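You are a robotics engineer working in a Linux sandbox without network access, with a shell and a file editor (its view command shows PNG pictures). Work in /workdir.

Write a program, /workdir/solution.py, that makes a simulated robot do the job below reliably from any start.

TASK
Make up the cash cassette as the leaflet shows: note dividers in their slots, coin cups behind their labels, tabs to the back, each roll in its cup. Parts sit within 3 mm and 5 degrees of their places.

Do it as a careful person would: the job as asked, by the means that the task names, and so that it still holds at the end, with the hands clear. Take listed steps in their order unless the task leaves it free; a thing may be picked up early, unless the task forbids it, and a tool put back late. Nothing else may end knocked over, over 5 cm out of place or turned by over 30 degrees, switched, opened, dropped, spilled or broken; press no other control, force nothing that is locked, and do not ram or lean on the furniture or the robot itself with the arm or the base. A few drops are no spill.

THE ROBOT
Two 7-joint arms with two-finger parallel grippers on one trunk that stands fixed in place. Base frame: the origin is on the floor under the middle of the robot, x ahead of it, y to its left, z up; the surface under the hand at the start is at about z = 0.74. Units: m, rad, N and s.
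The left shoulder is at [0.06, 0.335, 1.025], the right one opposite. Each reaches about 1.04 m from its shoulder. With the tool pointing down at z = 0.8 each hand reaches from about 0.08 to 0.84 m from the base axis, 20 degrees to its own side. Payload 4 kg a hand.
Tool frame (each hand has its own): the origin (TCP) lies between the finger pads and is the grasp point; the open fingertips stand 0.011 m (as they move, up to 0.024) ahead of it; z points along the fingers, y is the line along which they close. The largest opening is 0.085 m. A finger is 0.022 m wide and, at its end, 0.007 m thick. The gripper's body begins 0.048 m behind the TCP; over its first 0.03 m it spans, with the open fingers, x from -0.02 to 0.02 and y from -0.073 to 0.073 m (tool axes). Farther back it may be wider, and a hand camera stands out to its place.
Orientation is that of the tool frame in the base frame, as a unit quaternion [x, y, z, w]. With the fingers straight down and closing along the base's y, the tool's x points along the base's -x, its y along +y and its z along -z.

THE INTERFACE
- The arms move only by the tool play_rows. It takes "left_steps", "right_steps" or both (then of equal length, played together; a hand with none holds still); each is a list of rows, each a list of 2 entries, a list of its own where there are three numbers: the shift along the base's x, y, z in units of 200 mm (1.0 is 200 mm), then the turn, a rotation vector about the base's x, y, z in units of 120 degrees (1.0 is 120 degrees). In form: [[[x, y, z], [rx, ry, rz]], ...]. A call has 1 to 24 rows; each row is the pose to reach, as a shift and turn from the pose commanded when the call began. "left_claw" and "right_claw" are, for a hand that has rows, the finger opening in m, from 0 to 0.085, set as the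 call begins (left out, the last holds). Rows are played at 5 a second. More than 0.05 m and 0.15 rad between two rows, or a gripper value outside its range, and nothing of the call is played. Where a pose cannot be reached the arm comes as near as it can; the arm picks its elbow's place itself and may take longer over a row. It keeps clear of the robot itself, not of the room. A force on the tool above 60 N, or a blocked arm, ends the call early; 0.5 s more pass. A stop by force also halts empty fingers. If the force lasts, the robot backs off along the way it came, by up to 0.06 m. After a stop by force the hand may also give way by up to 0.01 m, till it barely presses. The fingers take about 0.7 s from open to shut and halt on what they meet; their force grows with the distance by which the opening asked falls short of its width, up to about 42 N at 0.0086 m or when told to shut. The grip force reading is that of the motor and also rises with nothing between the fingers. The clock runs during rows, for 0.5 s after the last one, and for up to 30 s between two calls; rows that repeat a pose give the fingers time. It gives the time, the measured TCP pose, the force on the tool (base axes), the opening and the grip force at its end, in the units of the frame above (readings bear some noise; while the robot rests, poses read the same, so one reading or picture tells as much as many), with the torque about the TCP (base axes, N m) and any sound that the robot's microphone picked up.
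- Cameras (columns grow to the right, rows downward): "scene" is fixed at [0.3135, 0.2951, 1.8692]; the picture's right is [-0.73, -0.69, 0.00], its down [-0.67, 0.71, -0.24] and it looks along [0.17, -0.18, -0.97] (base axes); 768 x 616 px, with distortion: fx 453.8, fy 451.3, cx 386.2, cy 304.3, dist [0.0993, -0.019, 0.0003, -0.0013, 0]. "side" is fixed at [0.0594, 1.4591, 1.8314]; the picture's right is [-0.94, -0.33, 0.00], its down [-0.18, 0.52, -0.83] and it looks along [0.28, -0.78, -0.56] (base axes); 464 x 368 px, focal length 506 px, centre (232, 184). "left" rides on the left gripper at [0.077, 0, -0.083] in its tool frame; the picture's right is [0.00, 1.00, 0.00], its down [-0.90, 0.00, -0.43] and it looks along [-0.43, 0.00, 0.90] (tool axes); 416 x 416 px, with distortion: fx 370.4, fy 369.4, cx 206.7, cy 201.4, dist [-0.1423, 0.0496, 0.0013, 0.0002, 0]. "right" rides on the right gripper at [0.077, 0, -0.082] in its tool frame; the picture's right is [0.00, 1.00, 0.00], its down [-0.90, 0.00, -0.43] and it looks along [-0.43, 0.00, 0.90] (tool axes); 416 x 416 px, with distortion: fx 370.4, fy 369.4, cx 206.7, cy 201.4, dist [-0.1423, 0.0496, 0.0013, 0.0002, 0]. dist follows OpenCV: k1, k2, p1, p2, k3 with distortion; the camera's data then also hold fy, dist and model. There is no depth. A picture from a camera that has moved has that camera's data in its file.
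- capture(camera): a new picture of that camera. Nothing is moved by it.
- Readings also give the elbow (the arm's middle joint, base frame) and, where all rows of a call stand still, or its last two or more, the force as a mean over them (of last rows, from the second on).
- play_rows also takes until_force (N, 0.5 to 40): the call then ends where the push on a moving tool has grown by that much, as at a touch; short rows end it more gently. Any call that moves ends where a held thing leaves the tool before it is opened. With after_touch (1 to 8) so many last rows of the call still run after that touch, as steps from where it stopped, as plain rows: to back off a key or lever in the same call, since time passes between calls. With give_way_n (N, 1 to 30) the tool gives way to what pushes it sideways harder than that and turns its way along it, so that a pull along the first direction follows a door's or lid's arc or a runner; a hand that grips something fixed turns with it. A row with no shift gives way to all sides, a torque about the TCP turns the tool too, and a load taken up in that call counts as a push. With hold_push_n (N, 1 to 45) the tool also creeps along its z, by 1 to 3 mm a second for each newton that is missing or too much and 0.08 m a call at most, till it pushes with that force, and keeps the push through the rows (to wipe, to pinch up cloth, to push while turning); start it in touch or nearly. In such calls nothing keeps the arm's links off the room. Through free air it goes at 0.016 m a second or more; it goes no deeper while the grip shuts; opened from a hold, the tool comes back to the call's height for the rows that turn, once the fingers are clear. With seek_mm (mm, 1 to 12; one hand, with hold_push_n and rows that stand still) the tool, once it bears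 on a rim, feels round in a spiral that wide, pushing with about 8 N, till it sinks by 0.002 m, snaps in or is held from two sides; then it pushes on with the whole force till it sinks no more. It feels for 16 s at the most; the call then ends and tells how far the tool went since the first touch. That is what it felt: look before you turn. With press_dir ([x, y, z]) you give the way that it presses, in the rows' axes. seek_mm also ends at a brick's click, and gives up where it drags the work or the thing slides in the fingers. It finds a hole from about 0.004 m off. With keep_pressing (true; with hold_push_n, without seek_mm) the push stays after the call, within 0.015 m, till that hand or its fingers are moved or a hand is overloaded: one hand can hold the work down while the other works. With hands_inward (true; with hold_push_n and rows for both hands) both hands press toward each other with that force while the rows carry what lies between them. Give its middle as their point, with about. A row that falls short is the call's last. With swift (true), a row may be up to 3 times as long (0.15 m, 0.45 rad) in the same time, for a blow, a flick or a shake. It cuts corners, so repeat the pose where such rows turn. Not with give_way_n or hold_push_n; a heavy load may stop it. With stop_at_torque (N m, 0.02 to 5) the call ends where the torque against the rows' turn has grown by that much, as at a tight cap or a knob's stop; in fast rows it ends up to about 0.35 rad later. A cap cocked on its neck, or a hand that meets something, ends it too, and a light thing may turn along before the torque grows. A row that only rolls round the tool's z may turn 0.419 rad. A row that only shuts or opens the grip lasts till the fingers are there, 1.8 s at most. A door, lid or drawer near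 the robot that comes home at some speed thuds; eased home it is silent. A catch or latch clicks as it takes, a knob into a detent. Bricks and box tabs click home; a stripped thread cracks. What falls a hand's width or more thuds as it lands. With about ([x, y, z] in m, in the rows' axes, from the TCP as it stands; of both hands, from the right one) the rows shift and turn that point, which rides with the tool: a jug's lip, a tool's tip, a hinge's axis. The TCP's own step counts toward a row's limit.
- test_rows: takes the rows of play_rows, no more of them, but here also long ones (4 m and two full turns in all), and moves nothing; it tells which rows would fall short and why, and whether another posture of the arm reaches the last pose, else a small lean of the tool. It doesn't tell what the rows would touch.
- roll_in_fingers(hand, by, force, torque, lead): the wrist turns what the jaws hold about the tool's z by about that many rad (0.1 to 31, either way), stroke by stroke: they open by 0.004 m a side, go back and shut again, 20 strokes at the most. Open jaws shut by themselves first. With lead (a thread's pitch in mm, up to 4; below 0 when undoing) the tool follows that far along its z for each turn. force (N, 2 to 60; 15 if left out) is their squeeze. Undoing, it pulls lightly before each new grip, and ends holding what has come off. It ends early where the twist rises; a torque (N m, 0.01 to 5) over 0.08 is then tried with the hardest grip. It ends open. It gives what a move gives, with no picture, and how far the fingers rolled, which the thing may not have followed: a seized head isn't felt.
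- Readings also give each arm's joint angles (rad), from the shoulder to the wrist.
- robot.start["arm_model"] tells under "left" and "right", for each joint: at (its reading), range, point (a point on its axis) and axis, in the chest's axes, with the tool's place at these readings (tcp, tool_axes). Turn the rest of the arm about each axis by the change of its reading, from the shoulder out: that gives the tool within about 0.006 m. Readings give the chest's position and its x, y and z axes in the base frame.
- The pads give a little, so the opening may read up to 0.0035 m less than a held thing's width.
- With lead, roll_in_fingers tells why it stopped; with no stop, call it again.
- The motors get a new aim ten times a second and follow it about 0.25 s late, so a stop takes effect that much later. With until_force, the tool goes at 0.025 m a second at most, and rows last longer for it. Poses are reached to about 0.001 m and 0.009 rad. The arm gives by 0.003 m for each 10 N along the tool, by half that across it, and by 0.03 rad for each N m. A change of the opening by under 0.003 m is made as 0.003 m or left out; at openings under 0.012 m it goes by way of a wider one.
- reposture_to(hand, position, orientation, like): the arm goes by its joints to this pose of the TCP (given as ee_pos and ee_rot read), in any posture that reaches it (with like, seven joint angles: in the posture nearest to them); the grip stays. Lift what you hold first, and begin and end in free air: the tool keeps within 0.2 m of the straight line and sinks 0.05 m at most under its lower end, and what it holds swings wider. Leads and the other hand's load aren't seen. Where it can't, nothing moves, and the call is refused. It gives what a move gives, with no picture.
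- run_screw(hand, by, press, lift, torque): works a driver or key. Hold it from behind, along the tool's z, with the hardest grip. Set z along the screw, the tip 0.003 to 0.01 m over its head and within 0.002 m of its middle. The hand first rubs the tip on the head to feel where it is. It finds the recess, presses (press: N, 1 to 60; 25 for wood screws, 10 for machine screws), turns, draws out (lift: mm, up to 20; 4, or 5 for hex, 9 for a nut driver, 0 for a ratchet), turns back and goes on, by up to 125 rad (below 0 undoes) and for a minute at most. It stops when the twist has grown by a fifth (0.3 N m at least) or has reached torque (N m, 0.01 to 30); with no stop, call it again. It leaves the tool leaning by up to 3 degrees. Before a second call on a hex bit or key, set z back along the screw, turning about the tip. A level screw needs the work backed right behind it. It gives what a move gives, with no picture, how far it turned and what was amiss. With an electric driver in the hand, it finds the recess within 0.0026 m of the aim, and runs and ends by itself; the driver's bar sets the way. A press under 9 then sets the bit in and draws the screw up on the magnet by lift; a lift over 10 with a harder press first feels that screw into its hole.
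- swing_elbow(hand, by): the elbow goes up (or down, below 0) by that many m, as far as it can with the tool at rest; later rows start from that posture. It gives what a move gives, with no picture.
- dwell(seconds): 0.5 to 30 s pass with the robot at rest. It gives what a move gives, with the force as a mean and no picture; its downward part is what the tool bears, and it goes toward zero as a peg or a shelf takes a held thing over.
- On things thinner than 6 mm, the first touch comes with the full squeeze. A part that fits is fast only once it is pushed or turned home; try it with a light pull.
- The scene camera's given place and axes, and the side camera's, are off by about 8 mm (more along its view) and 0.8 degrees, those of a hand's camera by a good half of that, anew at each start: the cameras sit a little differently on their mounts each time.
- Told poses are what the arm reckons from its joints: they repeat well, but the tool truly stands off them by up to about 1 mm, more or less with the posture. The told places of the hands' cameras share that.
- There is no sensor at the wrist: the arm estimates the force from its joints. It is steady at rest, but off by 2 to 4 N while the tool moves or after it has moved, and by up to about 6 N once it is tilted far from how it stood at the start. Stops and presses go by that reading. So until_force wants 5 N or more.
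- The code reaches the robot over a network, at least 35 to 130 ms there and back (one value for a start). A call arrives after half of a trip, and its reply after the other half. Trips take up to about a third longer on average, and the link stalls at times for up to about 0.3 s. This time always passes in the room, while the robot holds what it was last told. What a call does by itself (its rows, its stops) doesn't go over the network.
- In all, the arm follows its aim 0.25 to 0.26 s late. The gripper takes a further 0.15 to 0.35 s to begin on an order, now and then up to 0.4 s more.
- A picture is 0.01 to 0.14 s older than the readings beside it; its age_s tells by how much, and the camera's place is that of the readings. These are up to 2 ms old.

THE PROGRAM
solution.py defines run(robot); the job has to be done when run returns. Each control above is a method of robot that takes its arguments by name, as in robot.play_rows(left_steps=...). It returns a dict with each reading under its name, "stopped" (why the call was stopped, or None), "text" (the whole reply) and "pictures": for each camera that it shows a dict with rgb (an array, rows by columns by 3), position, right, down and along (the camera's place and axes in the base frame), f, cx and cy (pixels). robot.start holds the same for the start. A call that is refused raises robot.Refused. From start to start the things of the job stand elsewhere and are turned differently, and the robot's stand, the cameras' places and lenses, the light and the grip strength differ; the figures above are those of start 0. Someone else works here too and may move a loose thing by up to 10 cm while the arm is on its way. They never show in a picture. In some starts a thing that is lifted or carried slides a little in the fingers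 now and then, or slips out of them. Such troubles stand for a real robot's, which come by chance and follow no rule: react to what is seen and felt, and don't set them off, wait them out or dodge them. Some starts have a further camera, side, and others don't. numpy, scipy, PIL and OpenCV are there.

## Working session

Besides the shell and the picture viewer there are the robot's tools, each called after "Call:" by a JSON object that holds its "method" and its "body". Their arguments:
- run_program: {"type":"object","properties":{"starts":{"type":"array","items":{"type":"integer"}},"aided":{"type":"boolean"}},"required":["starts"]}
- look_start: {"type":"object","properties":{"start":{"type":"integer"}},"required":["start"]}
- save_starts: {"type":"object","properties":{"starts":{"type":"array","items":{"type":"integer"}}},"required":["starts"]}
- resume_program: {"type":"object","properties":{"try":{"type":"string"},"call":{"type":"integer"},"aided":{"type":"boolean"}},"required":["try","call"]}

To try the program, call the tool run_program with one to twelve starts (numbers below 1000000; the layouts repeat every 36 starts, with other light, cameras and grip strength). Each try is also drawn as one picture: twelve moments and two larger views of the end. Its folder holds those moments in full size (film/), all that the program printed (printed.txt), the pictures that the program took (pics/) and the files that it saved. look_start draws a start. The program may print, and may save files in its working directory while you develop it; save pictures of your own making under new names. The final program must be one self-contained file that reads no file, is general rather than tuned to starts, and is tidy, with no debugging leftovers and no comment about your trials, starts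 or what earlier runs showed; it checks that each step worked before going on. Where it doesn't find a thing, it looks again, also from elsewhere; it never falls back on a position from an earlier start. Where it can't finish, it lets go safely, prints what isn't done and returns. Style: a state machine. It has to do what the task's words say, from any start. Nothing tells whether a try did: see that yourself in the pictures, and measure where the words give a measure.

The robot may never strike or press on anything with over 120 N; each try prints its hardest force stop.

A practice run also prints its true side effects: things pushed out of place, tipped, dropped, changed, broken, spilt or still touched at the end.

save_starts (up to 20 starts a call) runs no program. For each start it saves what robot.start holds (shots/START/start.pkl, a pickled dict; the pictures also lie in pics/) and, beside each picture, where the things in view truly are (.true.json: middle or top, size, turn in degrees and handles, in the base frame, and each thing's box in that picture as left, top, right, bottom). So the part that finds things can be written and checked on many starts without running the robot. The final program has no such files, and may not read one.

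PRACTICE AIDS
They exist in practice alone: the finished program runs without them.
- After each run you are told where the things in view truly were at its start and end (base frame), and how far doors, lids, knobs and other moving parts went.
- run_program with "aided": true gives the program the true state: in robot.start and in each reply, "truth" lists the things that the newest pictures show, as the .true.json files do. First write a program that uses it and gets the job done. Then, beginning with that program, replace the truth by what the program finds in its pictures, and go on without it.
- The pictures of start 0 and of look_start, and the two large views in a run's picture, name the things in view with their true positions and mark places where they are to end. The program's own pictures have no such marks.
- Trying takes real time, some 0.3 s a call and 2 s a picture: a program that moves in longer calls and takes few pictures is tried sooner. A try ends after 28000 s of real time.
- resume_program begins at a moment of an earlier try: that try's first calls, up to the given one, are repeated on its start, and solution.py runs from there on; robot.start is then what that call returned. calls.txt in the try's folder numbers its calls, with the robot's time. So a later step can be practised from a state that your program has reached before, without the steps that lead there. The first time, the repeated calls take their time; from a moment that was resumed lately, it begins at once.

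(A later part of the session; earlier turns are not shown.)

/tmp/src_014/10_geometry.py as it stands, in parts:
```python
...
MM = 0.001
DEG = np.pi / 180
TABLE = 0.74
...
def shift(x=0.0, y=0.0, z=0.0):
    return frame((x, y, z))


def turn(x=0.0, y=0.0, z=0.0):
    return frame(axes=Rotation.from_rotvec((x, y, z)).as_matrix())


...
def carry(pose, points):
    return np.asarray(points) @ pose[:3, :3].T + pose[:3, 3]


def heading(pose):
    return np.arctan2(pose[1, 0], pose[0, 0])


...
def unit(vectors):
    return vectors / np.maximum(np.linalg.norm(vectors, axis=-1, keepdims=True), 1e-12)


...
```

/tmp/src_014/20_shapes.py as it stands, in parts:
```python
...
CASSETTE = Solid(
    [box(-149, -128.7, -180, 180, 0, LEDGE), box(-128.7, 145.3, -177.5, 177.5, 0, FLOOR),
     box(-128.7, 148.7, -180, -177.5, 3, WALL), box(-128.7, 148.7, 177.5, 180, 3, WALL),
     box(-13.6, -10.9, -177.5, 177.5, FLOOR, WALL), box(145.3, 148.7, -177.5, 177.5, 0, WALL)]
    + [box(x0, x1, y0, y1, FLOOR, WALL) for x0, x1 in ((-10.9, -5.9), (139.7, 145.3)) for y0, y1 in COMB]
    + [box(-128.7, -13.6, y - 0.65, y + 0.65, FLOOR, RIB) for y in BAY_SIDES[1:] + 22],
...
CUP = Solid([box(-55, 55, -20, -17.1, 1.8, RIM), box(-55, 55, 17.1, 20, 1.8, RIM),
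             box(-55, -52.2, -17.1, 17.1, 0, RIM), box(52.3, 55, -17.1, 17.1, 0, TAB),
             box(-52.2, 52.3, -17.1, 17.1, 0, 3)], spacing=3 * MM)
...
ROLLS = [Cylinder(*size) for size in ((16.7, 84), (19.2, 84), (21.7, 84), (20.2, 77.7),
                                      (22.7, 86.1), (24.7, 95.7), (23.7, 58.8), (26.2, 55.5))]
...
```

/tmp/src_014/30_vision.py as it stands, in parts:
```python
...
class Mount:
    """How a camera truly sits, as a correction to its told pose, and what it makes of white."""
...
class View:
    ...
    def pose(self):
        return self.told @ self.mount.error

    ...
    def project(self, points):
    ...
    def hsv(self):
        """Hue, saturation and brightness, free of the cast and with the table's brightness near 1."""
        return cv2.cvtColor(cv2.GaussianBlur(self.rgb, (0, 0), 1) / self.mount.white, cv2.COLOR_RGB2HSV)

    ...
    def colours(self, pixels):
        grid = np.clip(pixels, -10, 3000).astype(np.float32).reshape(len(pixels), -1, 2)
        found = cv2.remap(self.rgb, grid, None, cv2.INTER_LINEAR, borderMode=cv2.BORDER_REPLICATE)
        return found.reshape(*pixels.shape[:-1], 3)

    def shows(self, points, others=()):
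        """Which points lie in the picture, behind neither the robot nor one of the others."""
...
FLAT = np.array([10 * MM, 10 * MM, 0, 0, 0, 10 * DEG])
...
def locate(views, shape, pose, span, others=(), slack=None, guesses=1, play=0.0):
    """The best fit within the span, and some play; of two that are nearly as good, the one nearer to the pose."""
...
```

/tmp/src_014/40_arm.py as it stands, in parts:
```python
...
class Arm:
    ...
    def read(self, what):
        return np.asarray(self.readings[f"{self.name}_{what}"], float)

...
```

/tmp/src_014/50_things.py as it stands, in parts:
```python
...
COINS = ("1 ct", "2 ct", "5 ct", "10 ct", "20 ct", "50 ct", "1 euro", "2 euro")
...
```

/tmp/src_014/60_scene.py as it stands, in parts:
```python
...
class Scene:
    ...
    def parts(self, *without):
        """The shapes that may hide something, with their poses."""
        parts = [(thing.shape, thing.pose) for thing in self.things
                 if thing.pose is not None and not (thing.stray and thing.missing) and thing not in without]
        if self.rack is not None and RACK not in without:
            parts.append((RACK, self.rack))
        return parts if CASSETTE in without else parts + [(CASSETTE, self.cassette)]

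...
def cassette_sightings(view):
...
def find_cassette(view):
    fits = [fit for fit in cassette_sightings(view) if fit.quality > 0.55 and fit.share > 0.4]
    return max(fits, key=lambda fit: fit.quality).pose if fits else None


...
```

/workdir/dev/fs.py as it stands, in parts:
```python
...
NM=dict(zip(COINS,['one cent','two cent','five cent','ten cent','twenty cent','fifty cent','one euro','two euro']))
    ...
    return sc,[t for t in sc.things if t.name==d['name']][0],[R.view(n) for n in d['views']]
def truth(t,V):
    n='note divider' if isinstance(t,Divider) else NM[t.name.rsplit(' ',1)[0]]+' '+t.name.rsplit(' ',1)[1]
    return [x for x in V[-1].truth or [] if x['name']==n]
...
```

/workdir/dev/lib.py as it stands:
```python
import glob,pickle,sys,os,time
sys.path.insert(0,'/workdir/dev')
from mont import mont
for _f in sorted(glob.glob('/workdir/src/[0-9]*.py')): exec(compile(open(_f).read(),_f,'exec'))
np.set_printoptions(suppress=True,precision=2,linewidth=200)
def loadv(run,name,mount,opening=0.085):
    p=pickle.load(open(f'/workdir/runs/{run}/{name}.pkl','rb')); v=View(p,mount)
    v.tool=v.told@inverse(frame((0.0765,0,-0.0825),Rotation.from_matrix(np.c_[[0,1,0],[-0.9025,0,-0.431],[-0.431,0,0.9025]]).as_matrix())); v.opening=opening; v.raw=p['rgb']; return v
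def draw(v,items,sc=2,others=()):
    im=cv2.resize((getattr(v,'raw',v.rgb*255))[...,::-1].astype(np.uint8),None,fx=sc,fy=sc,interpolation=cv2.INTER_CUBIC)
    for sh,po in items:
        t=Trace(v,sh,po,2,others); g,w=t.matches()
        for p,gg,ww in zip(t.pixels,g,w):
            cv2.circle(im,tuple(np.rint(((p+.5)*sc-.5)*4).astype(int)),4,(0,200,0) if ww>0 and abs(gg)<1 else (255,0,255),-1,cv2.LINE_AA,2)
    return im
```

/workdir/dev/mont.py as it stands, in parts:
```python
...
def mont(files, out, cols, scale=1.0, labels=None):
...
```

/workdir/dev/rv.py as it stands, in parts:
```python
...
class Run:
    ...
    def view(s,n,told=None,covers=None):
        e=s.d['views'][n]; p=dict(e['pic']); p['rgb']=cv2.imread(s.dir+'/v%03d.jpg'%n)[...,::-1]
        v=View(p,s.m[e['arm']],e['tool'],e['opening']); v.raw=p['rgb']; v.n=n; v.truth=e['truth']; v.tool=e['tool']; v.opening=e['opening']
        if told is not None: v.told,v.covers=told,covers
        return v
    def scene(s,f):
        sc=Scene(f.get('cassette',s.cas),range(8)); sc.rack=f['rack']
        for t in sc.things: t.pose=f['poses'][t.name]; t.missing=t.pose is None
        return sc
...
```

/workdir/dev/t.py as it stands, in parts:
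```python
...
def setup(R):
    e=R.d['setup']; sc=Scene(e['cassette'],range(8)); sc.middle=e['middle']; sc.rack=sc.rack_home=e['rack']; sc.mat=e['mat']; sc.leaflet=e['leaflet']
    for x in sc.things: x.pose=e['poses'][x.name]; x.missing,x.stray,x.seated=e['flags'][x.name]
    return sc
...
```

```bash
cd /workdir/dev; cat > t2.py <<'E'
from t import *
R=Run('014_start30'); sc=setup(R)
for t in sc.things[11:]: print(t.name,t.pose[:3,3])
mont([draw(R.view(n),[(t.shape,t.pose) for t in sc.things[11:]],1.5) for n in (18,19)],'/workdir/view/a.png',2,1)
E
python3 t2.py
```

```text
1 ct roll [ 0.67 -0.5   0.76]
2 ct roll [ 0.82 -0.4   0.76]
5 ct roll [ 0.69 -0.35  0.76]
10 ct roll [ 0.57 -0.38  0.76]
20 ct roll [ 0.67 -0.45  0.76]
50 ct roll [ 0.56 -0.48  0.76]
1 euro roll [ 0.68 -0.4   0.76]
2 euro roll [ 0.58 -0.33  0.76]
```

View /workdir/view/a.png

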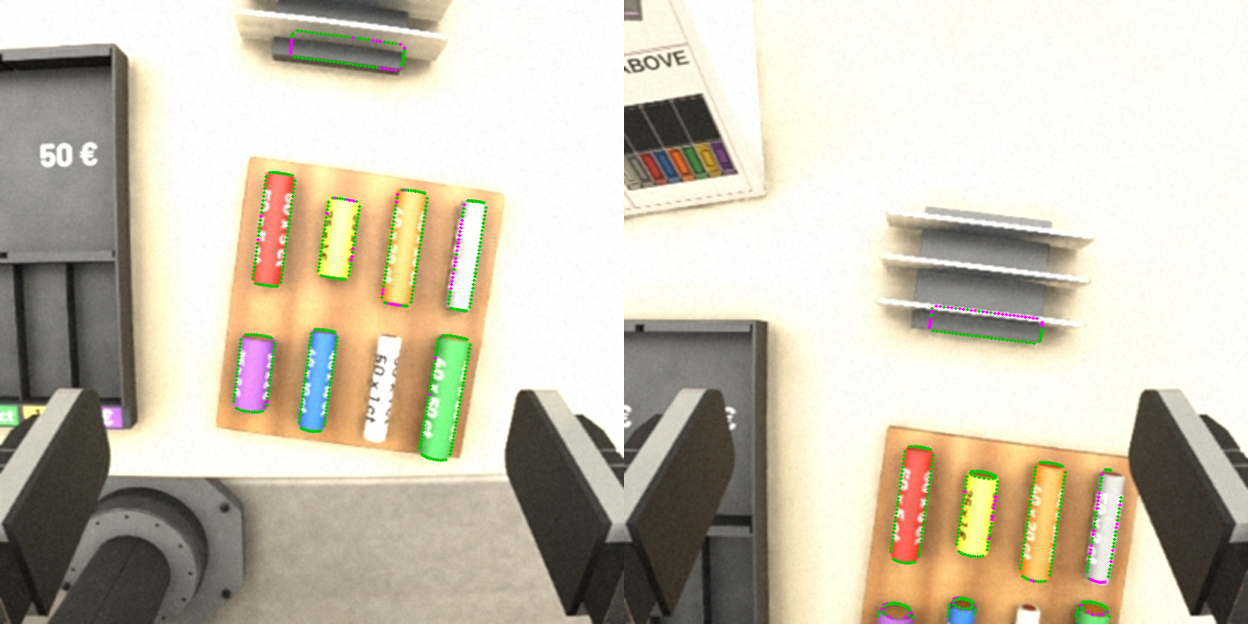

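```bash
cd /workdir/dev; cat >> fs.py <<'E'
E
python3 - <<'E'
s=open('/workdir/dev/fs.py').read()
s=s.replace("def truth(t,V):","""def setup(R):
    e=R.d['setup']; sc=Scene(e['cassette'],range(8)); sc.middle=e['middle']; sc.rack=sc.rack_home=e['rack']; sc.mat=e['mat']; sc.leaflet=e['leaflet']
    for x in sc.things: x.pose=e['poses'][x.name]; x.missing,x.stray,x.seated=e['flags'][x.name]
    return sc
def truth(t,V):""")
open('/workdir/dev/fs.py','w').write(s)
E
cat > t.py <<'E'
from fs import *
best={}
for run in sorted(glob.glob('../runs/0*')):
    if os.path.exists(run+'/data.pkl'):
        try:
            R=Run(run.split('/')[-1])
            if R.d['views'] and R.d['views'][1]['truth']: best[int(run.split('start')[1])]=R
        except Exception as e: pass
def ink(v,shape,pose):
    skin=carry(pose,shape.skin); out=unit(shape.skin*(0,1,1))@pose[:3,:3].T
    rows=((out*unit(v.pose[:3,3]-skin)).sum(2)>0.6).all(1)
    sh=v.colours(v.project(skin[rows])).mean(2)
    ends=np.c_[sh[:,:6],sh[:,-6:]].mean()
    return sh[:,12:-12].mean()/ends-1, ends/v.mount.white.mean()
for k,R in sorted(best.items()):
    o=[k,np.round(R.m['right'].white.mean(),2)]
    for i in (0,1):
      for n in range(12,22):
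        if n not in R.d['views']: continue
        v=R.view(n)
        T=[t for t in v.truth or [] if t['name']==NM[COINS[i]]+' roll']
        if not T or R.d['views'][n]['arm']!='right': continue
        p=shift(*T[0]['centre'])@turn(z=(T[0]['yaw']+90)*DEG)
        if not v.shows(carry(p,ROLLS[i].core*1.5)).all(): continue
        p=locate([v],ROLLS[i],p,FLAT*.2).pose
        o.append('| ink %.3f sh %.2f'%ink(v,ROLLS[i],p))
        c=np.rint(v.project(carry(p,[(x*MM,y*MM,-8*MM) for x in(-25,0,25) for y in(-22,22)]))).astype(int).clip(0,415)
        o.append(np.median(v.hsv[c[:,1],c[:,0]],0)); break
    for i in (0,1):
      for n in range(7,12):
        v=R.view(n); T=[t for t in v.truth or [] if t['name']==NM[COINS[i]]+' cup']
        if not T or R.d['views'][n]['arm']!='left': continue
        p=shift(*T[0]['centre'][:2],TABLE)@turn(z=(T[0]['yaw']+90)*DEG)
        if not v.shows(carry(p,CUP.core)).all(): continue
        c=np.rint(v.project(carry(p,CUP.core))).astype(int)
        o.append('cup %.2f'%np.median(v.hsv[c[:,1],c[:,0],2])); break
    print(*o)
E
python3 t.py
```

```text
0 0.92 | ink -0.147 sh 1.07 [29.38  0.49  0.71] | ink 0.060 sh 0.84 [28.52  0.43  0.81] cup 1.02 cup 0.50
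1 0.87 | ink -0.125 sh 0.96 [30.48  0.47  0.69] | ink 0.055 sh 0.79 [30.43  0.41  0.78] cup 0.97 cup 0.56
2 0.85 | ink -0.128 sh 1.13 [29.46  0.51  0.62] | ink 0.116 sh 0.73 [28.52  0.44  0.69] cup 0.92 cup 0.46
3 0.81 | ink -0.152 sh 1.03 [29.46  0.49  0.64] | ink 0.075 sh 0.75 [28.93  0.44  0.72] cup 0.92
4 0.98 | ink -0.121 sh 1.00 [29.67  0.5   0.59] | ink 0.103 sh 0.71 [28.96  0.44  0.68] cup 0.95 cup 0.45
5 0.88 | ink -0.123 sh 0.96 [29.75  0.51  0.56] | ink 0.106 sh 0.66 [29.35  0.45  0.63] cup 0.92 cup 0.53
6 1.01 | ink -0.131 sh 0.98 [29.6   0.5   0.61] | ink 0.077 sh 0.74 [28.3   0.44  0.7 ] cup 0.89 cup 0.37
7 0.9 | ink -0.131 sh 1.04 [30.32  0.5   0.65] | ink 0.073 sh 0.78 [29.16  0.43  0.75] cup 0.93 cup 0.44
8 0.91 | ink -0.135 sh 1.07 [29.12  0.49  0.65] | ink 0.080 sh 0.77 [28.93  0.44  0.73] cup 0.88 cup 0.45
9 0.98 | ink -0.168 sh 1.00 [28.86  0.45  0.76] | ink 0.068 sh 0.86 [29.01  0.44  0.83] cup 0.81 cup 0.38
10 0.96 | ink -0.097 sh 1.03 [29.61  0.47  0.74] | ink 0.069 sh 0.86 [28.76  0.42  0.84] cup 0.88 cup 0.58
11 0.96 | ink -0.134 sh 0.98 [30.09  0.48  0.66] | ink 0.048 sh 0.77 [28.77  0.42  0.75] cup 0.89
12 0.9 | ink -0.135 sh 1.03 [29.63  0.5   0.59] | ink 0.104 sh 0.70 [28.99  0.44  0.68] cup 0.78
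13 0.83 | ink -0.139 sh 1.09 [30.08  0.48  0.69] | ink 0.063 sh 0.84 [29.29  0.43  0.79] cup 0.89 cup 0.46
14 0.88 | ink -0.125 sh 1.06 [30.34  0.51  0.63] | ink 0.082 sh 0.77 [29.33  0.45  0.72] cup 0.70 cup 0.35
15 0.81 | ink -0.145 sh 1.06 [30.    0.51  0.6 ] | ink 0.099 sh 0.71 [29.29  0.45  0.67] cup 0.83 cup 0.42
16 0.93 | ink -0.128 sh 0.96 [29.95  0.49  0.6 ] | ink 0.083 sh 0.70 [28.96  0.43  0.67] cup 0.84 cup 0.47
17 0.85 | ink -0.132 sh 1.12 [29.42  0.49  0.72] | ink 0.065 sh 0.87 [29.24  0.43  0.85] cup 0.89 cup 0.40
18 1.03 | ink -0.123 sh 0.94 [29.27  0.48  0.61] | ink 0.067 sh 0.74 [28.57  0.43  0.71] cup 0.77 cup 0.39
20 0.94 | ink -0.087 sh 1.05 [29.85  0.5   0.68] | ink 0.088 sh 0.82 [28.63  0.44  0.78] cup 0.89 cup 0.42
21 0.88 | ink -0.141 sh 1.06 [30.06  0.49  0.68] | ink 0.074 sh 0.80 [28.7   0.44  0.77] cup 0.90 cup 0.49
22 0.93 | ink -0.160 sh 1.02 [29.27  0.48  0.66] | ink 0.079 sh 0.78 [27.86  0.43  0.77] cup 0.92 cup 0.47
24 0.86 | ink -0.130 sh 1.12 [29.61  0.48  0.69] | ink 0.085 sh 0.83 [28.66  0.43  0.82] cup 0.89 cup 0.44
25 0.91 | ink -0.144 sh 1.08 [29.74  0.49  0.65] | ink 0.085 sh 0.78 [28.77  0.44  0.76] cup 0.95 cup 0.47
26 1.01 | ink -0.095 sh 0.98 [30.17  0.49  0.68] | ink 0.066 sh 0.82 [29.02  0.43  0.79] cup 0.76 cup 0.36
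27 0.97 | ink -0.120 sh 1.02 [29.54  0.51  0.64] | ink 0.087 sh 0.77 [29.08  0.45  0.74] cup 0.83 cup 0.39
28 0.85 | ink -0.123 sh 1.14 [29.93  0.5   0.69] | ink 0.087 sh 0.83 [29.66  0.45  0.78] cup 0.93
29 0.98 | ink -0.120 sh 1.01 [29.95  0.48  0.72] | ink 0.070 sh 0.83 [28.94  0.43  0.8 ] cup 0.98 cup 0.49
30 0.98 | ink -0.075 sh 1.01 [29.39  0.48  0.84] | ink 0.045 sh 0.94 [27.89  0.42  0.94] cup 0.95 cup 0.48
32 1.0 | ink -0.085 sh 1.00 [29.62  0.46  0.73] | ink 0.065 sh 0.86 [28.69  0.42  0.86] cup 0.87 cup 0.43
```

```bash
cd /workdir/dev; W=125 ./lg 014_start24 '^5 CT ROLL' '^10 CT ROLL' | head -40; python3 rv.py 014_start24 4 1 156 157 188 189 2>&1 | tail -3
```

```text
5 CT ROLL try 1 #533 t1251
 fit v183 q0.92 s1.00 tint1.00 d [0.2 -0.5 0. 0. 0. -0.] err[-0.5 0.5 -0.4] yaw-0 tilt90
 plan>GRASP #536 r w22 tip[0 0 -6] z[0. 0. -1.] cost6.7
 fingers 0: w 21.7 f 21 F [1.4 -1.3 1.5]
 carry>ALIGN #543 F[2.2 0. -2.7] w21.7
 fit v186 q0.65 s0.66 tint1.00 d [0.1 -0.5 2. -0. -0.9 0.] err[-1. 0.9 1.2] yaw0 tilt90
 fit v186 q0.69 s0.75 tint0.72 d [15.6 -1.6 11.3 -0. 1.4 -0.8] err[14.6 -0.2 10.5] yaw-1 tilt90
 fit v188 q0.63 s0.71 tint0.92 d [5.2 1.2 0.5 0. 5.6 1.] err[20. 0.5 12.2] yaw-0 tilt92
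 fit v188 q0.70 s0.70 tint0.46 d [7.1 -1.7 17. 0. 2.8 0.2] err[21.8 -2.4 28.7] yaw-1 tilt92
 #550 STOP  9 (right hand): force
 feel stop: off [0.1 -0.6 9.] F [2.9 -0.1 -3.4] w 21.7
 WEAK CASSETTE v190 q0.00 [4.3 0. 0. 0. 0. 0.]
 fit v190 q0.78 s0.71 tint0.50 d [0.6 -0.9 -3.3 -0. 0.9 0.2] err[20.2 -2.9 25.5] yaw-0 tilt85
 #554 STOP  7 (right hand): force
 feel stop: off [-0.7 -0.4 7.3] F [1.7 -0.7 -2.2] w 21.7
 WEAK CASSETTE v191 q0.50 [4.6 -18.7 -0.7 -0.1 0.2 -0.2]
 WEAK CASSETTE v191 q0.28 [190.9 -254.1 -0.1 -0. 0. 76.3]
 WEAK CASSETTE v191 q0.18 [162.6 -289.9 0. -0. -0. 86.3]
 WEAK CASSETTE v191 q0.45 [4.7 19.3 -1. 0. -0.1 0.1]
 WEAK CASSETTE v191 q0.45 [4.9 -48.3 -0.6 0.2 -0. 0.5]
 fit v192 q0.74 s0.80 tint0.63 d [7.7 0.1 -0.1 -0. -0.4 -0.1] err[28. -3.2 25.] yaw-1 tilt86
 #557 STOP  8 (right hand): force
 feel stop: off [-0.1 0.7 7.1] F [1.7 0.5 -3.2] w 21.7
 #558 STOP  5 (right hand): force
 feel stop: off [0.2 0.5 10.2] F [0.3 -1.3 -2.9] w 21.7
 lower>ALIGN #559 F[0.2 -0.6 -2.3] w21.7
 WEAK CASSETTE v194 q0.00 [1.9 0.3 0. 0. 0. 0.]
 fit v194 q0.85 s0.75 tint0.50 d [1.9 -0. 5.7 -0. 0.1 -0.4] err[30. -2.4 31.2] yaw-1 tilt85
 #563 STOP  7 (right hand): force
 feel stop: off [0.2 0.4 11.5] F [2.3 -0.2 -1.6] w 21.7
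 WEAK CASSETTE v196 q0.00 [1.9 0.4 0. 0. 0. 0.]
 fit v196 q0.85 s0.78 tint0.47 d [4.9 0.1 0.7 -0. 0.8 0.2] err[34.6 -2.3 31.4] yaw-1 tilt85
 #566 STOP  7 (right hand): force
 feel stop: off [0.2 -0.7 13.4] F [1.9 0.3 -4.1] w 21.7
 WEAK CASSETTE v198 q0.00 [3.6 0.3 0. 0. 0. -0.]
 fit v198 q0.78 s0.80 tint0.47 d [-0. 0.7 -1. 0. 0.2 -0.3] err[33.9 -2.3 31.] yaw-1 tilt85
 #570 STOP  7 (right hand): force
 feel stop: off [0.2 0.3 13.1] F [1.8 -1.2 -2.2] w 21.7
 WEAK CASSETTE v199 q0.29 [159.6 -250.5 -0.3 0.1 -0. 63.3]
 WEAK CASSETTE v199 q0.13 [168.7 -288.3 -0.3 -0. 0. 88.9]
```

```bash
cd /workdir/dev; cat > t.py <<'E'
from fs import *
R=Run('014_start24'); ims=[]
f=[f for f in R.d['fits'] if f['views'][0][0]==186][0]; sc=R.scene(f); t=[t for t in sc.things if t.name==f['name']][0]; V=[R.view(*v) for v in f['views']]
for v in V:
    ims.append(draw(v,[(t.shape,f['pose'])],2,sc.parts(t))[200:800,100:700])
mont(ims,'/workdir/view/a.png',2,1)
E
python3 t.py
```

```text
(no output)
```

View /workdir/view/a.png

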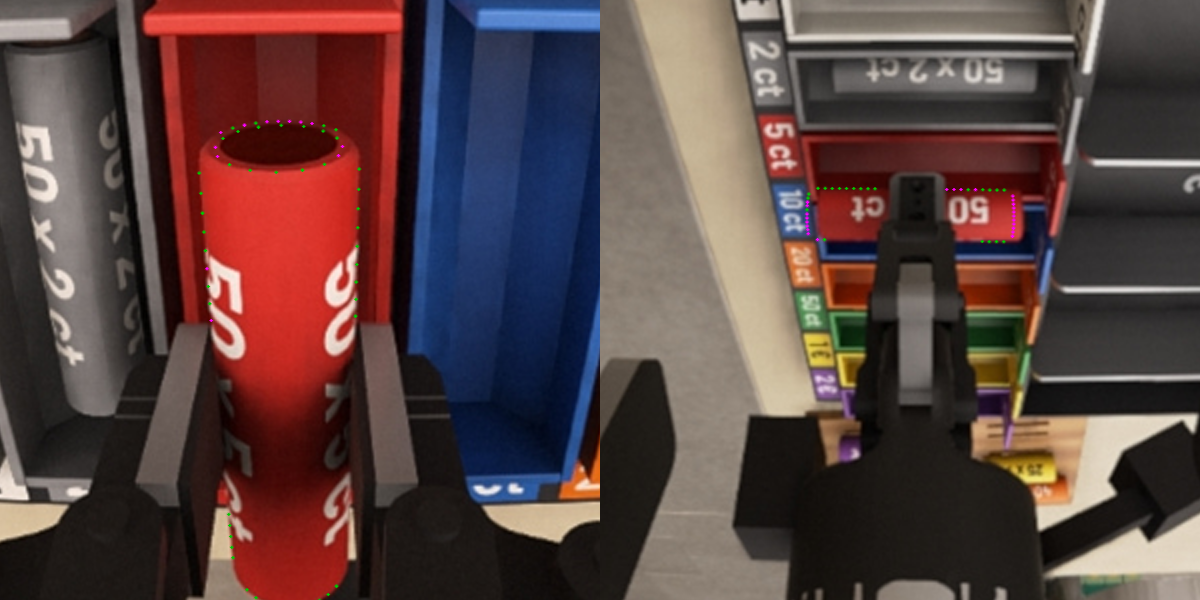

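```bash
cd /workdir/dev; X=zzz W=125 ./lg 014_start24 '^1 CT ROLL' '^5 CT ROLL' | head -60;  X=zzz W=125 ./lg 014_start24 '^5 CT ROLL' | grep anchor | head -5
```

```text
1 CT ROLL try 1 #420 t996
 fit v147 q0.93 s1.00 tint0.84 d [-0.6 -0.2 0. 0. 0. 0.] err[-0.1 0.7 0.] yaw-0 tilt90
 plan>GRASP #423 r w17 tip[0 0 -4] z[0. 0. -1.] cost7.7
 fingers 0: w 16.4 f 21 F [1.4 1. -0.9]
 #429 STOP  7 (right hand): LEFT THE TOOL
 carry>SET_DOWN #429 F[1.3 0. -1.2] w0.0
 set_down>CHOOSE #431 
1 CT ROLL try 2 #431 t1020
 survey v149 1 ct roll stray [-100. -358. 19.] up[0. -0. 1.] q0.86 err[-0.2 0.8 0.8]
 hunt>PLAN #437 cpu11.2 
 plan>GRASP #437 cpu4.0 r w17 tip[0 0 -4] z[0. 0. -1.] cost7.5
 fingers 0: w 16.4 f 21 F [1.8 0.1 -0.2]
 carry>ALIGN #444 F[2.6 -0.7 -2.3] w16.4
 anchor v153 q0.78 [1.9 0.7 0.5 -0.1 -0.1 0.]
 WEAK CASSETTE v154 q0.52 [-1.7 -3.4 -0.1 -0.1 -0. 0.1]
 fit v154 q0.78 s0.64 tint0.41 d [-0.5 0. -0.1 -0. 0.3 0.5] err[-1.2 1. 1.3] yaw1 tilt89
 anchor v155 q0.79 [1.8 0.8 0.5 -0.1 -0.1 0.1]
 anchor v156 q0.88 [-2.1 1.5 -1.1 -0.2 -0.1 -0.]
 fit v156 q0.68 s0.55 tint0.43 d [3.4 0.4 7.5 -0. 10.9 -0.7] err[2.4 0.9 7.7] yaw-1 tilt89
 fit v156 q0.68 s0.47 tint0.60 d [5.1 0.5 11.9 -0.2 19.6 -0.8] err[4.1 0.9 12.1] yaw-1 tilt89
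 anchor v157 q0.72 [2.4 1.5 -0. 0. -0. -0.]
 anchor v158 q0.79 [-1.8 0.6 -0. -0. -0. 0.]
 fit v158 q0.77 s0.59 tint0.39 d [9.9 -0.7 -5.6 -0.1 -8.6 0.9] err[9.1 0.8 7.8] yaw-2 tilt109
 anchor v159 q0.72 [3.2 1. -0.6 -0. 0. -0.1]
 anchor v160 q0.70 [-2. 1. -0. -0. -0. -0.]
 fit v160 q0.62 s0.72 tint0.48 d [9.8 0.5 0. -0. -3.8 0.1] err[19.5 0.3 6.6] yaw-1 tilt101
 fit v160 q0.69 s0.64 tint0.43 d [-11.9 0.5 -3.6 -0. -6.7 0.] err[-2.2 0.3 2.9] yaw-1 tilt101
 lower>CHECK #461 F[2.8 -0.2 -1.5] w26.0
 anchor v161 q0.72 [1.9 0.9 0.4 0.1 -0.1 -0.]
 anchor v162 q0.73 [-2.1 1.1 0.3 0. 0. 0.]
 fit v162 q0.65 s1.00 tint0.53 d [1.1 -0.7 0.9 -0. -0. -0.6] err[-6.5 0.4 1.4] yaw0 tilt90
 check>CHOOSE #464 off 0.0 mm 0.6 deg
2 CT ROLL try 1 #464 t1088
 fit v163 q0.86 s1.00 tint0.93 d [0.4 -0.8 0. 0. 0. 0.2] err[-0.2 0.9 -0.7] yaw-0 tilt90
 plan>GRASP #467 r w19 tip[0 0 -5] z[0. 0. -1.] cost7.1
 fingers 0: w 18.9 f 20 F [0.4 0.3 -0.2]
 fingers 0: w 0.0 f 17 F [1.5 0. -0.7]
 DROP
 carry>SET_DOWN #477 F[1.5 0. -0.7] w0.0
 set_down>CHOOSE #479 
2 CT ROLL try 2 #479 t1124
 survey v165 2 ct roll stray [-75. 111. 48.] up[-0. -0. 1.] q0.74 err[-0.6 1.2 1.9]
 hunt>PLAN #485 cpu15.3 
 plan>GRASP #485 cpu5.9 r w19 tip[0 0 -8] z[0. 0. -1.] cost5.7
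 fingers 0: w 18.9 f 21 F [2.2 -0.6 -1.3]
 carry>ALIGN #491 F[1.8 -0.8 -2.9] w18.9
 anchor v169 q0.78 [1.9 0.6 0.8 -0. -0.1 -0.]
 anchor v170 q0.89 [-1.9 1. 0.2 -0. 0. 0.]
 fit v170 q0.90 s0.65 tint0.75 d [-0.5 0.1 0. 0. -1.3 -0.1] err[-1.4 1. 0.7] yaw-1 tilt91
 anchor v171 q0.80 [2.1 0.5 0.6 -0. -0.1 0.]
 anchor v172 q1.00 [-2. 1.1 0.1 0. -0. 0.]
 fit v172 q0.61 s0.63 tint0.73 d [3.9 0.5 -0. 0. 2.5 -0.8] err[2.9 1.6 1.6] yaw-1 tilt89
 fit v172 q0.62 s0.66 tint0.73 d [3.9 0.1 0.4 0. 3.3 0.1] err[3. 1.2 2.1] yaw0 tilt89
 anchor v173 q0.65 [3.7 0.1 -0.4 -0.1 -0.1 0.1]
 WEAK CASSETTE v173 q0.34 [3.6 64.9 -0.4 -0. 0. 0.]
 WEAK CASSETTE v173 q0.32 [3.1 90.5 0. 0.1 0. 0.7]
 WEAK CASSETTE v173 q0.46 [49.9 -264. 0.1 0. -0. 85.1]
 WEAK CASSETTE v173 q0.42 [-11.4 -268.2 0.1 -0. 0. 90.]
 WEAK CASSETTE v173 q0.31 [104.5 -276.9 -0. -0. 0. 82.5]
 anchor v174 q0.88 [-2. -2.1 -0.4 -0.1 -0. 0.1]
 anchor v185 q0.81 [1.9 0.4 0.6 -0.1 -0.1 0.]
 anchor v186 q0.69 [-2.1 0.7 0.2 0. -0. 0.]
 anchor v187 q0.83 [1.8 0.4 0.6 -0.1 -0.1 0.]
 anchor v188 q0.66 [-2.1 3.7 -0. -0. 0. 0.1]
 anchor v189 q0.74 [4.3 0. -0.6 -0.1 -0. 0.]
```

```bash
cd /workdir/dev; X=zzz W=125 ./lg 014_start24 . | grep -E "cal |anchor" | awk 'NR<=8 || NR%12<2' | head -34; cat > t.py <<'E'
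from fs import *
R=Run('014_start24'); ims=[]
f=[f for f in R.d['fits'] if f['views'][0][0]==170][0]; sc=R.scene(f); t=[t for t in sc.things if t.name==f['name']][0]; V=[R.view(*v) for v in f['views']]
for v in V:
    ims.append(draw(v,[(CASSETTE,f['cassette'])],1.6,sc.parts(CASSETTE)))
mont(ims,'/workdir/view/a.png',2,1)
print([ (x['name'],x['centre']) for x in V[0].truth if 'cup' in x['name'] or 'cass' in x['name']], R.d['setup']['middle'][:3,3])
E
python3 t.py
```

```text
 cal left [579.8 0.2 0.1] [-2.1 -3. 1.5 0.2 -0.1 -0.3] [84. 81. 80.] [0 1 2 3 4 5 6 7]
 cal right [578. 0.8 0.1] [5. -4. 4.1 0.2 0.1 0.3] [91. 85. 83.] [0 1 2 3 4 5 6 7]
 anchor v22 q0.77 [1.6 -0.3 0.7 -0.1 -0.1 -0.1]
 anchor v23 q0.95 [-1.8 0.8 0.1 -0. -0. 0.]
 anchor v24 q0.85 [1.6 -0.1 0.7 -0. -0. -0.1]
 anchor v25 q1.00 [-1.7 0.7 -0. 0. -0. 0.]
 anchor v26 q0.85 [1.3 0.4 0.6 0. -0.1 -0.1]
 anchor v27 q1.00 [-1.6 0.5 -0.1 0. -0. -0.]
 anchor v41 q0.89 [0.7 -0.2 0.7 -0. -0.1 0.]
 anchor v42 q0.81 [-1.8 0.6 0.3 -0.1 -0. 0.]
 anchor v63 q0.91 [0.9 -0.3 0.2 0.1 -0.1 -0.]
 anchor v64 q0.88 [-1.4 0.9 0.7 -0.1 -0. 0.]
 anchor v79 q0.86 [0.7 -0.4 0.2 0. -0.1 0.]
 anchor v80 q0.83 [-1.6 0.8 -0.1 -0.1 0. 0.]
 anchor v95 q0.83 [0.5 -0.7 0.3 -0. -0.1 0.]
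 anchor v102 q0.80 [-1.6 0.8 -0.1 -0.1 0. -0.]
 anchor v118 q0.79 [0.9 -0.9 0.3 -0.1 -0.1 0.]
 anchor v121 q0.77 [-1.8 1. -0.2 -0.1 -0. 0.1]
 anchor v134 q0.82 [0.7 -1.1 0.3 -0.1 -0.1 -0.1]
 anchor v141 q0.71 [1.7 -0.5 0.3 -0.1 0. 0.]
 anchor v159 q0.72 [3.2 1. -0.6 -0. 0. -0.1]
 anchor v160 q0.70 [-2. 1. -0. -0. -0. -0.]
 anchor v176 q1.00 [-1.7 1.1 0.3 0. 0. 0.1]
 anchor v177 q0.69 [2. 0.6 0.7 0. -0. -0.1]
 anchor v191 q0.70 [4.2 -0. -0.6 -0. -0. 0.]
 anchor v192 q0.56 [-1.8 -6.1 -0.2 -0. -0. 0.1]
 anchor v213 q0.71 [4.2 0.2 -0.5 -0.1 0. -0.]
 anchor v215 q0.73 [4. 0.2 -0.4 -0.1 0.1 -0.1]
 anchor v237 q0.89 [1.4 0.2 0.1 0. -0.1 0.]
 anchor v238 q0.80 [-2. -3.2 -0.1 -0. -0. 0.1]
 anchor v254 q1.00 [-1.7 0.8 0.1 0. 0. -0.1]
 anchor v255 q0.80 [1.8 0.6 0.3 -0. 0. 0.1]
 anchor v266 q1.00 [-1.6 0.8 0.3 -0. 0. -0.]
 anchor v267 q0.83 [1.7 1. 0.2 0. -0. 0.]
[('one cent cup', [0.508, 0.154, 0.774]), ('two cent cup', [0.508, 0.11, 0.774]), ('five cent cup', [0.508, 0.066, 0.774]), ('ten cent cup', [0.508, 0.022, 0.774]), ('twenty cent cup', [0.508, -0.022, 0.774]), ('fifty cent cup', [0.508, -0.066, 0.774]), ('one euro cup', [0.509, -0.109, 0.774]), ('two euro cup', [0.508, -0.154, 0.774])] [0.58 0.   0.74]
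```

View /workdir/view/a.png

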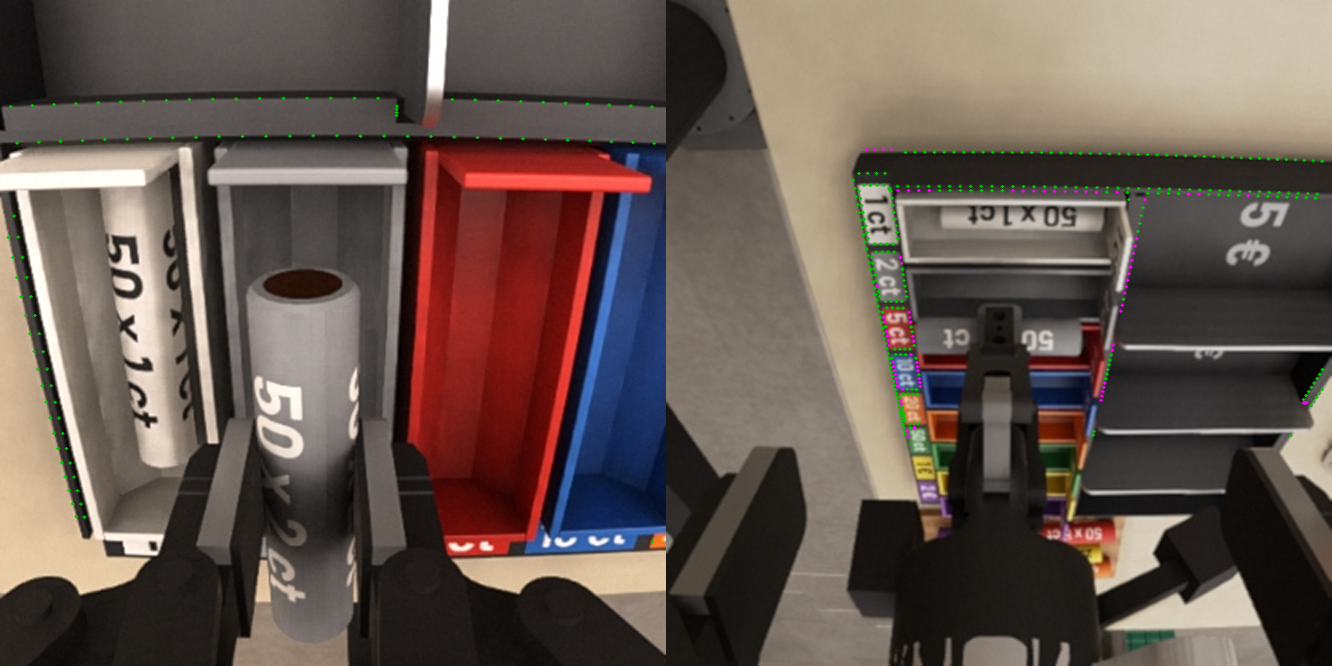

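```bash
cd /workdir/dev; cat > t.py <<'E'
import re,glob,numpy as np
np.set_printoptions(suppress=True,precision=1,linewidth=200)
best={}
for run in sorted(glob.glob('../runs/0*/log.txt')):
    L=open(run).read()
    A=[(int(m[1]),float(m[2]),np.array(m[3].split(),float)) for m in re.finditer(r'(?:anchor|WEAK CASSETTE) v(\d+) q([\d.]+) \[(.*?)\]',L)]
    P=[(a,b) for a,b in zip(A,A[1:]) if b[0]==a[0]+1]
    C=[np.array(m[1].split(),float) for m in re.finditer(r'cal \w+ \[(.*?)\]',L)]
    if len(P)>30: best[int(run.split('start')[1].split('/')[0])]=(run[8:11],P,C)
for k,(r,P,C) in sorted(best.items()):
    d=np.array([b[2][:2]-a[2][:2] for a,b in P]); n=len(d)
    print(k,r,'cal',(C[1]-C[0])[:2],'first',d[0],'div',np.median(d[:6],0),'cup',np.median(d[n//4:n//2],0),'roll',np.median(d[-n//4:],0),'sd',d[-n//4:].std(0),'over4',(np.linalg.norm(d,axis=1)>4).sum(),n)
E
python3 t.py
```

```text
0 009 cal [ 0.2 -0.3] first [ 0.2 -0.5] div [ 0.2 -0.5] cup [-0.5  0.5] roll [0.  0.1] sd [0.2 0.3] over4 0 80
1 010 cal [-0.1  0. ] first [0.7 1.1] div [0.2 0. ] cup [-0.1  0. ] roll [-0.1  0. ] sd [0.4 0.3] over4 1 95
2 010 cal [-0.3  0.3] first [-0.3 -0.1] div [-0.2  0. ] cup [ 0.1 -0. ] roll [0.1 0.2] sd [ 14.7 170. ] over4 7 94
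3 009 cal [-0.5  0.4] first [-0.2 -0.2] div [-0.2 -0. ] cup [0. 0.] roll [0.2 0. ] sd [0.5 0.2] over4 0 47
5 009 cal [ 0.1 -0.2] first [ 0.2 -1.1] div [ 0.1 -1.1] cup [-0.4  0.5] roll [-0.1  0.2] sd [0.4 0.4] over4 0 55
7 010 cal [ 0.2 -0.2] first [-0.1  0.1] div [0.  0.1] cup [0.  0.1] roll [0. 0.] sd [0.2 0.8] over4 2 95
9 010 cal [-0.1 -0.3] first [-0.2  1.4] div [-0.   1.2] cup [-0.   0.6] roll [-0.2 -0.3] sd [0.3 1.7] over4 2 94
13 010 cal [1.4 1.1] first [1.7 0. ] div [0. 0.] cup [-1.3 -0.7] roll [0.7 0.4] sd [ 0.9 45.8] over4 5 99
14 009 cal [0.2 0.8] first [0.8 0.6] div [0.3 0.5] cup [-0.8 -0.8] roll [0.3 0.2] sd [0.7 0.7] over4 4 67
17 014 cal [0.6 0.2] first [-105.  -266.8] div [ 0.1 -0.2] cup [-0.4  0. ] roll [0.5 0. ] sd [ 0.7 50.4] over4 11 101
18 014 cal [-0.8  0.2] first [1.4 0. ] div [ 0.  -0.1] cup [0.4 0. ] roll [-0.9  0.1] sd [2. 2.] over4 12 108
20 010 cal [0.2 1. ] first [-0.1 -0.4] div [-0.  -0.2] cup [ 0.  -0.3] roll [-0.1  0.1] sd [0.4 3.1] over4 15 91
21 010 cal [1.2 2.2] first [-0.7 -0.1] div [ 0. -0.] cup [0.5 0.1] roll [-0.3 -1.1] sd [0.6 1.2] over4 4 52
22 010 cal [0.  0.3] first [-0.1  0.4] div [0.  0.3] cup [-0.1  0. ] roll [0. 0.] sd [2.5 2.1] over4 8 96
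24 014 cal [-1.8  0.6] first [-3.4  1.1] div [ 0.  -0.1] cup [0. 0.] roll [-2.9  1. ] sd [ 46.2 142. ] over4 98 257
26 014 cal [-0.4  0.4] first [-0.3 -0.3] div [-0.2 -0.2] cup [-0.1  0. ] roll [-0.4  0. ] sd [0.8 0.3] over4 0 99
27 014 cal [ 0.3 88. ] first [-0.6  0.7] div [-0.1 -0.1] cup [-0.4  0.1] roll [ 0.  -0.1] sd [0.2 0.4] over4 4 101
28 014 cal [ 0.2 -1.3] first [0.7 1.7] div [ 0.2 -0.2] cup [0.  0.8] roll [-0.2 -1.1] sd [0.5 1.4] over4 4 112
29 014 cal [-0.6 -0.3] first [-1.2 -1.4] div [-0.9 -0.9] cup [0.1 0.3] roll [-0.6  0. ] sd [1.  0.4] over4 6 111
32 014 cal [ 0.  -0.7] first [ 0.  -1.5] div [-0.  -1.4] cup [ 0.  -0.7] roll [-0.  -0.6] sd [1.  1.3] over4 11 95
```

```bash
cd /workdir/dev; grep -h "cal " ../runs/014_start27/log.txt; cat > t.py <<'E'
from fs import *
R=Run('014_start27'); ims=[]
n=[n for n in R.d['views'] if R.d['views'][n]['arm']=='right'][0]
for n in (1,n):
    v=R.view(n); v.mount=Mount()
    F=cassette_sightings(v)
    for f in F: print(n,f.pose[:3,3]/MM,heading(f.pose)/DEG,f.quality,f.clarity,f.share)
    ims.append(draw(v,[(CASSETTE,find_cassette(v))],1.5))
mont(ims,'/workdir/view/a.png',2,1)
E
python3 t.py
```

```text
   cal left [578.5   0.2  -0. ] [ 0.3 -2.  -0.1  0.2 -0.3 -0.1] [98. 97. 93.] [0 1 2 3 4 5 6 7]
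   cal right [578.8  88.2   0.1] [  3.7  -1.7 -10.3  -0.2  -0.2  -0.4] [100.  98.  94.] [2 1 4 5 6 7 3 0]
1 [581.63  89.51 740.67] -0.06820630809873998 0.5520504731861199 0.3808674367185649 0.8107416879795396
1 [581.58  45.59 740.5 ] -0.029576834335455993 0.6034327009936766 0.41213674792012667 0.7096153846153846
1 [575.74  92.72 745.76] 1.2103985543191251 0.367572156196944 0.2518501537919339 0.7531969309462916
1 [581.63  89.51 740.67] -0.06661662089530039 0.5536277602523659 0.3801635796748709 0.8107416879795396
1 [581.54   1.47 740.28] -0.07689249454886847 0.7575107296137339 0.5357502006398254 0.5989717223650386
2 [ 583.55 -179.19  731.45] -0.16642438363308643 0.4201362604087812 0.300714049298483 0.8392630241423126
2 [ 584.25 -134.51  730.45] -0.09233461913984414 0.4278305963699222 0.3064265886672977 0.7355371900826446
2 [ 586.26 -176.7   728.42] 1.1432050954020139 0.3906131718395155 0.26829776467258754 0.8392630241423126
2 [583.81 -91.39 731.74] -0.2622316133402037 0.47959183673469385 0.3430494863479934 0.6238064926798218
2 [ 583.65 -179.06  731.19] -0.14133770092367776 0.424357034795764 0.301063192680243 0.8398983481575604Traceback (most recent call last):
    m, n = a.shape[-2:]
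    ^^^^
ValueError: not enough values to unpack (expected 2, got 0)

During handling of the above exception, another exception occurred:

Traceback (most recent call last):
  File "/workdir/dev/t.py", line 8, in <module>
    ims.append(draw(v,[(CASSETTE,find_cassette(v))],1.5))
               ~~~~^^^^^^^^^^^^^^^^^^^^^^^^^^^^^^^^^^^^^
  File "/workdir/dev/lib.py", line 12, in draw
    t=Trace(v,sh,po,2,others); g,w=t.matches()
  File "/workdir/src/30_vision.py", line 135, in __init__
    edges = shape.edges(carry(inverse(pose), view.pose[:3, 3]), pose[2, :3])
                              ~~~~~~~^^^^^^
  File "/workdir/src/10_geometry.py", line 43, in inverse
    return np.linalg.inv(pose)
           ~~~~~~~~~~~~~^^^^^^
numpy.linalg.LinAlgError: 0-dimensional array given. Array must be at least two-dimensional
```

View /workdir/view/a.png

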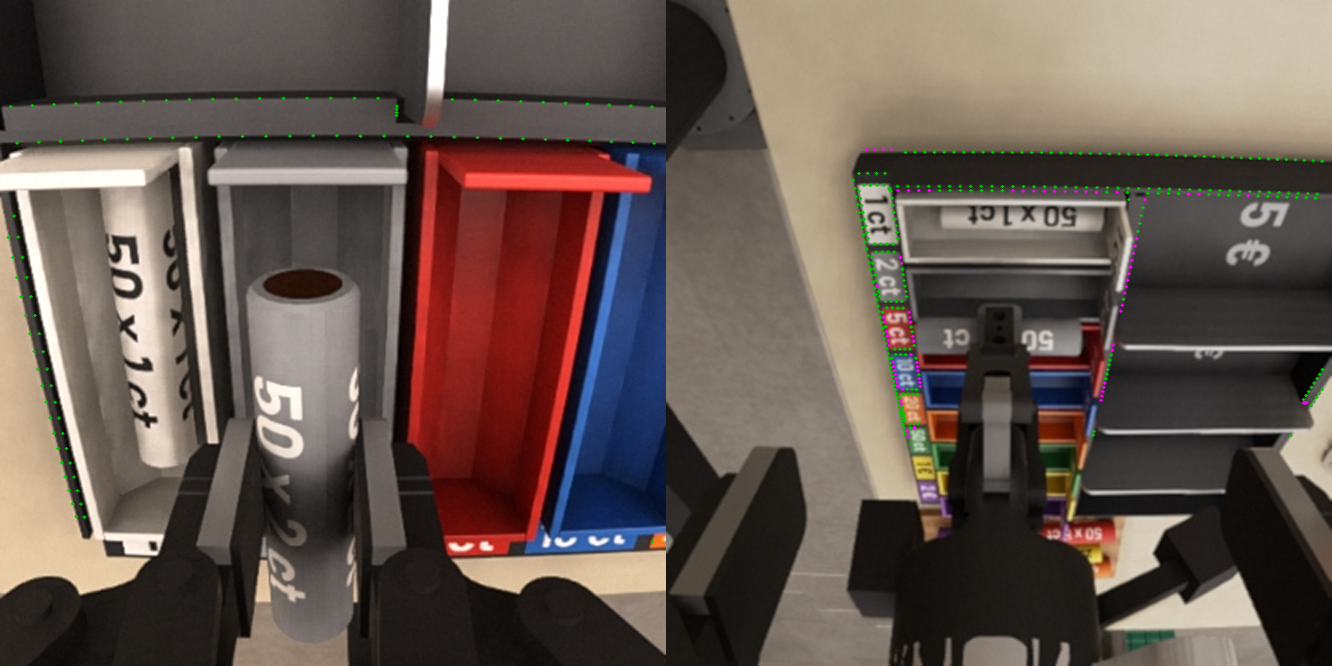

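```bash
cd /workdir/dev; cat > t.py <<'E'
from fs import *
R=Run('014_start27'); ims=[]
n=[n for n in R.d['views'] if R.d['views'][n]['arm']=='right'][1]
for n in (3,n):
    v=R.view(n); v.mount=Mount()
    F=cassette_sightings(v)
    for f in F: print(n,f.pose[:3,3]/MM,np.array([heading(f.pose)/DEG,f.quality,f.clarity,f.share]))
    ims.append(draw(v,[(CASSETTE,find_cassette(v))],1.2))
mont(ims,'/workdir/view/a.png',2,1)
E
python3 t.py
```

```text
3 [574.93  -1.99 739.79] [-0.2   0.78  0.55  0.91]
3 [575.25  85.91 739.18] [-0.22  0.65  0.43  0.79]
3 [574.61 -89.95 740.42] [-0.2   0.65  0.44  0.79]
3 [575.05  41.99 739.71] [-0.2   0.63  0.43  0.9 ]
3 [574.77 -45.96 740.15] [-0.2   0.64  0.44  0.9 ]
12 [578.62  46.3  729.64] [-0.2   0.64  0.46  0.91]
12 [578.8   90.27 729.48] [-0.17  0.67  0.47  0.8 ]
12 [591.31   2.45 729.82] [179.83   0.28   0.21   0.95]
12 [578.89 134.19 729.72] [-0.14  0.61  0.42  0.72]
12 [578.62  46.3  729.65] [-0.2   0.64  0.46  0.91]
```

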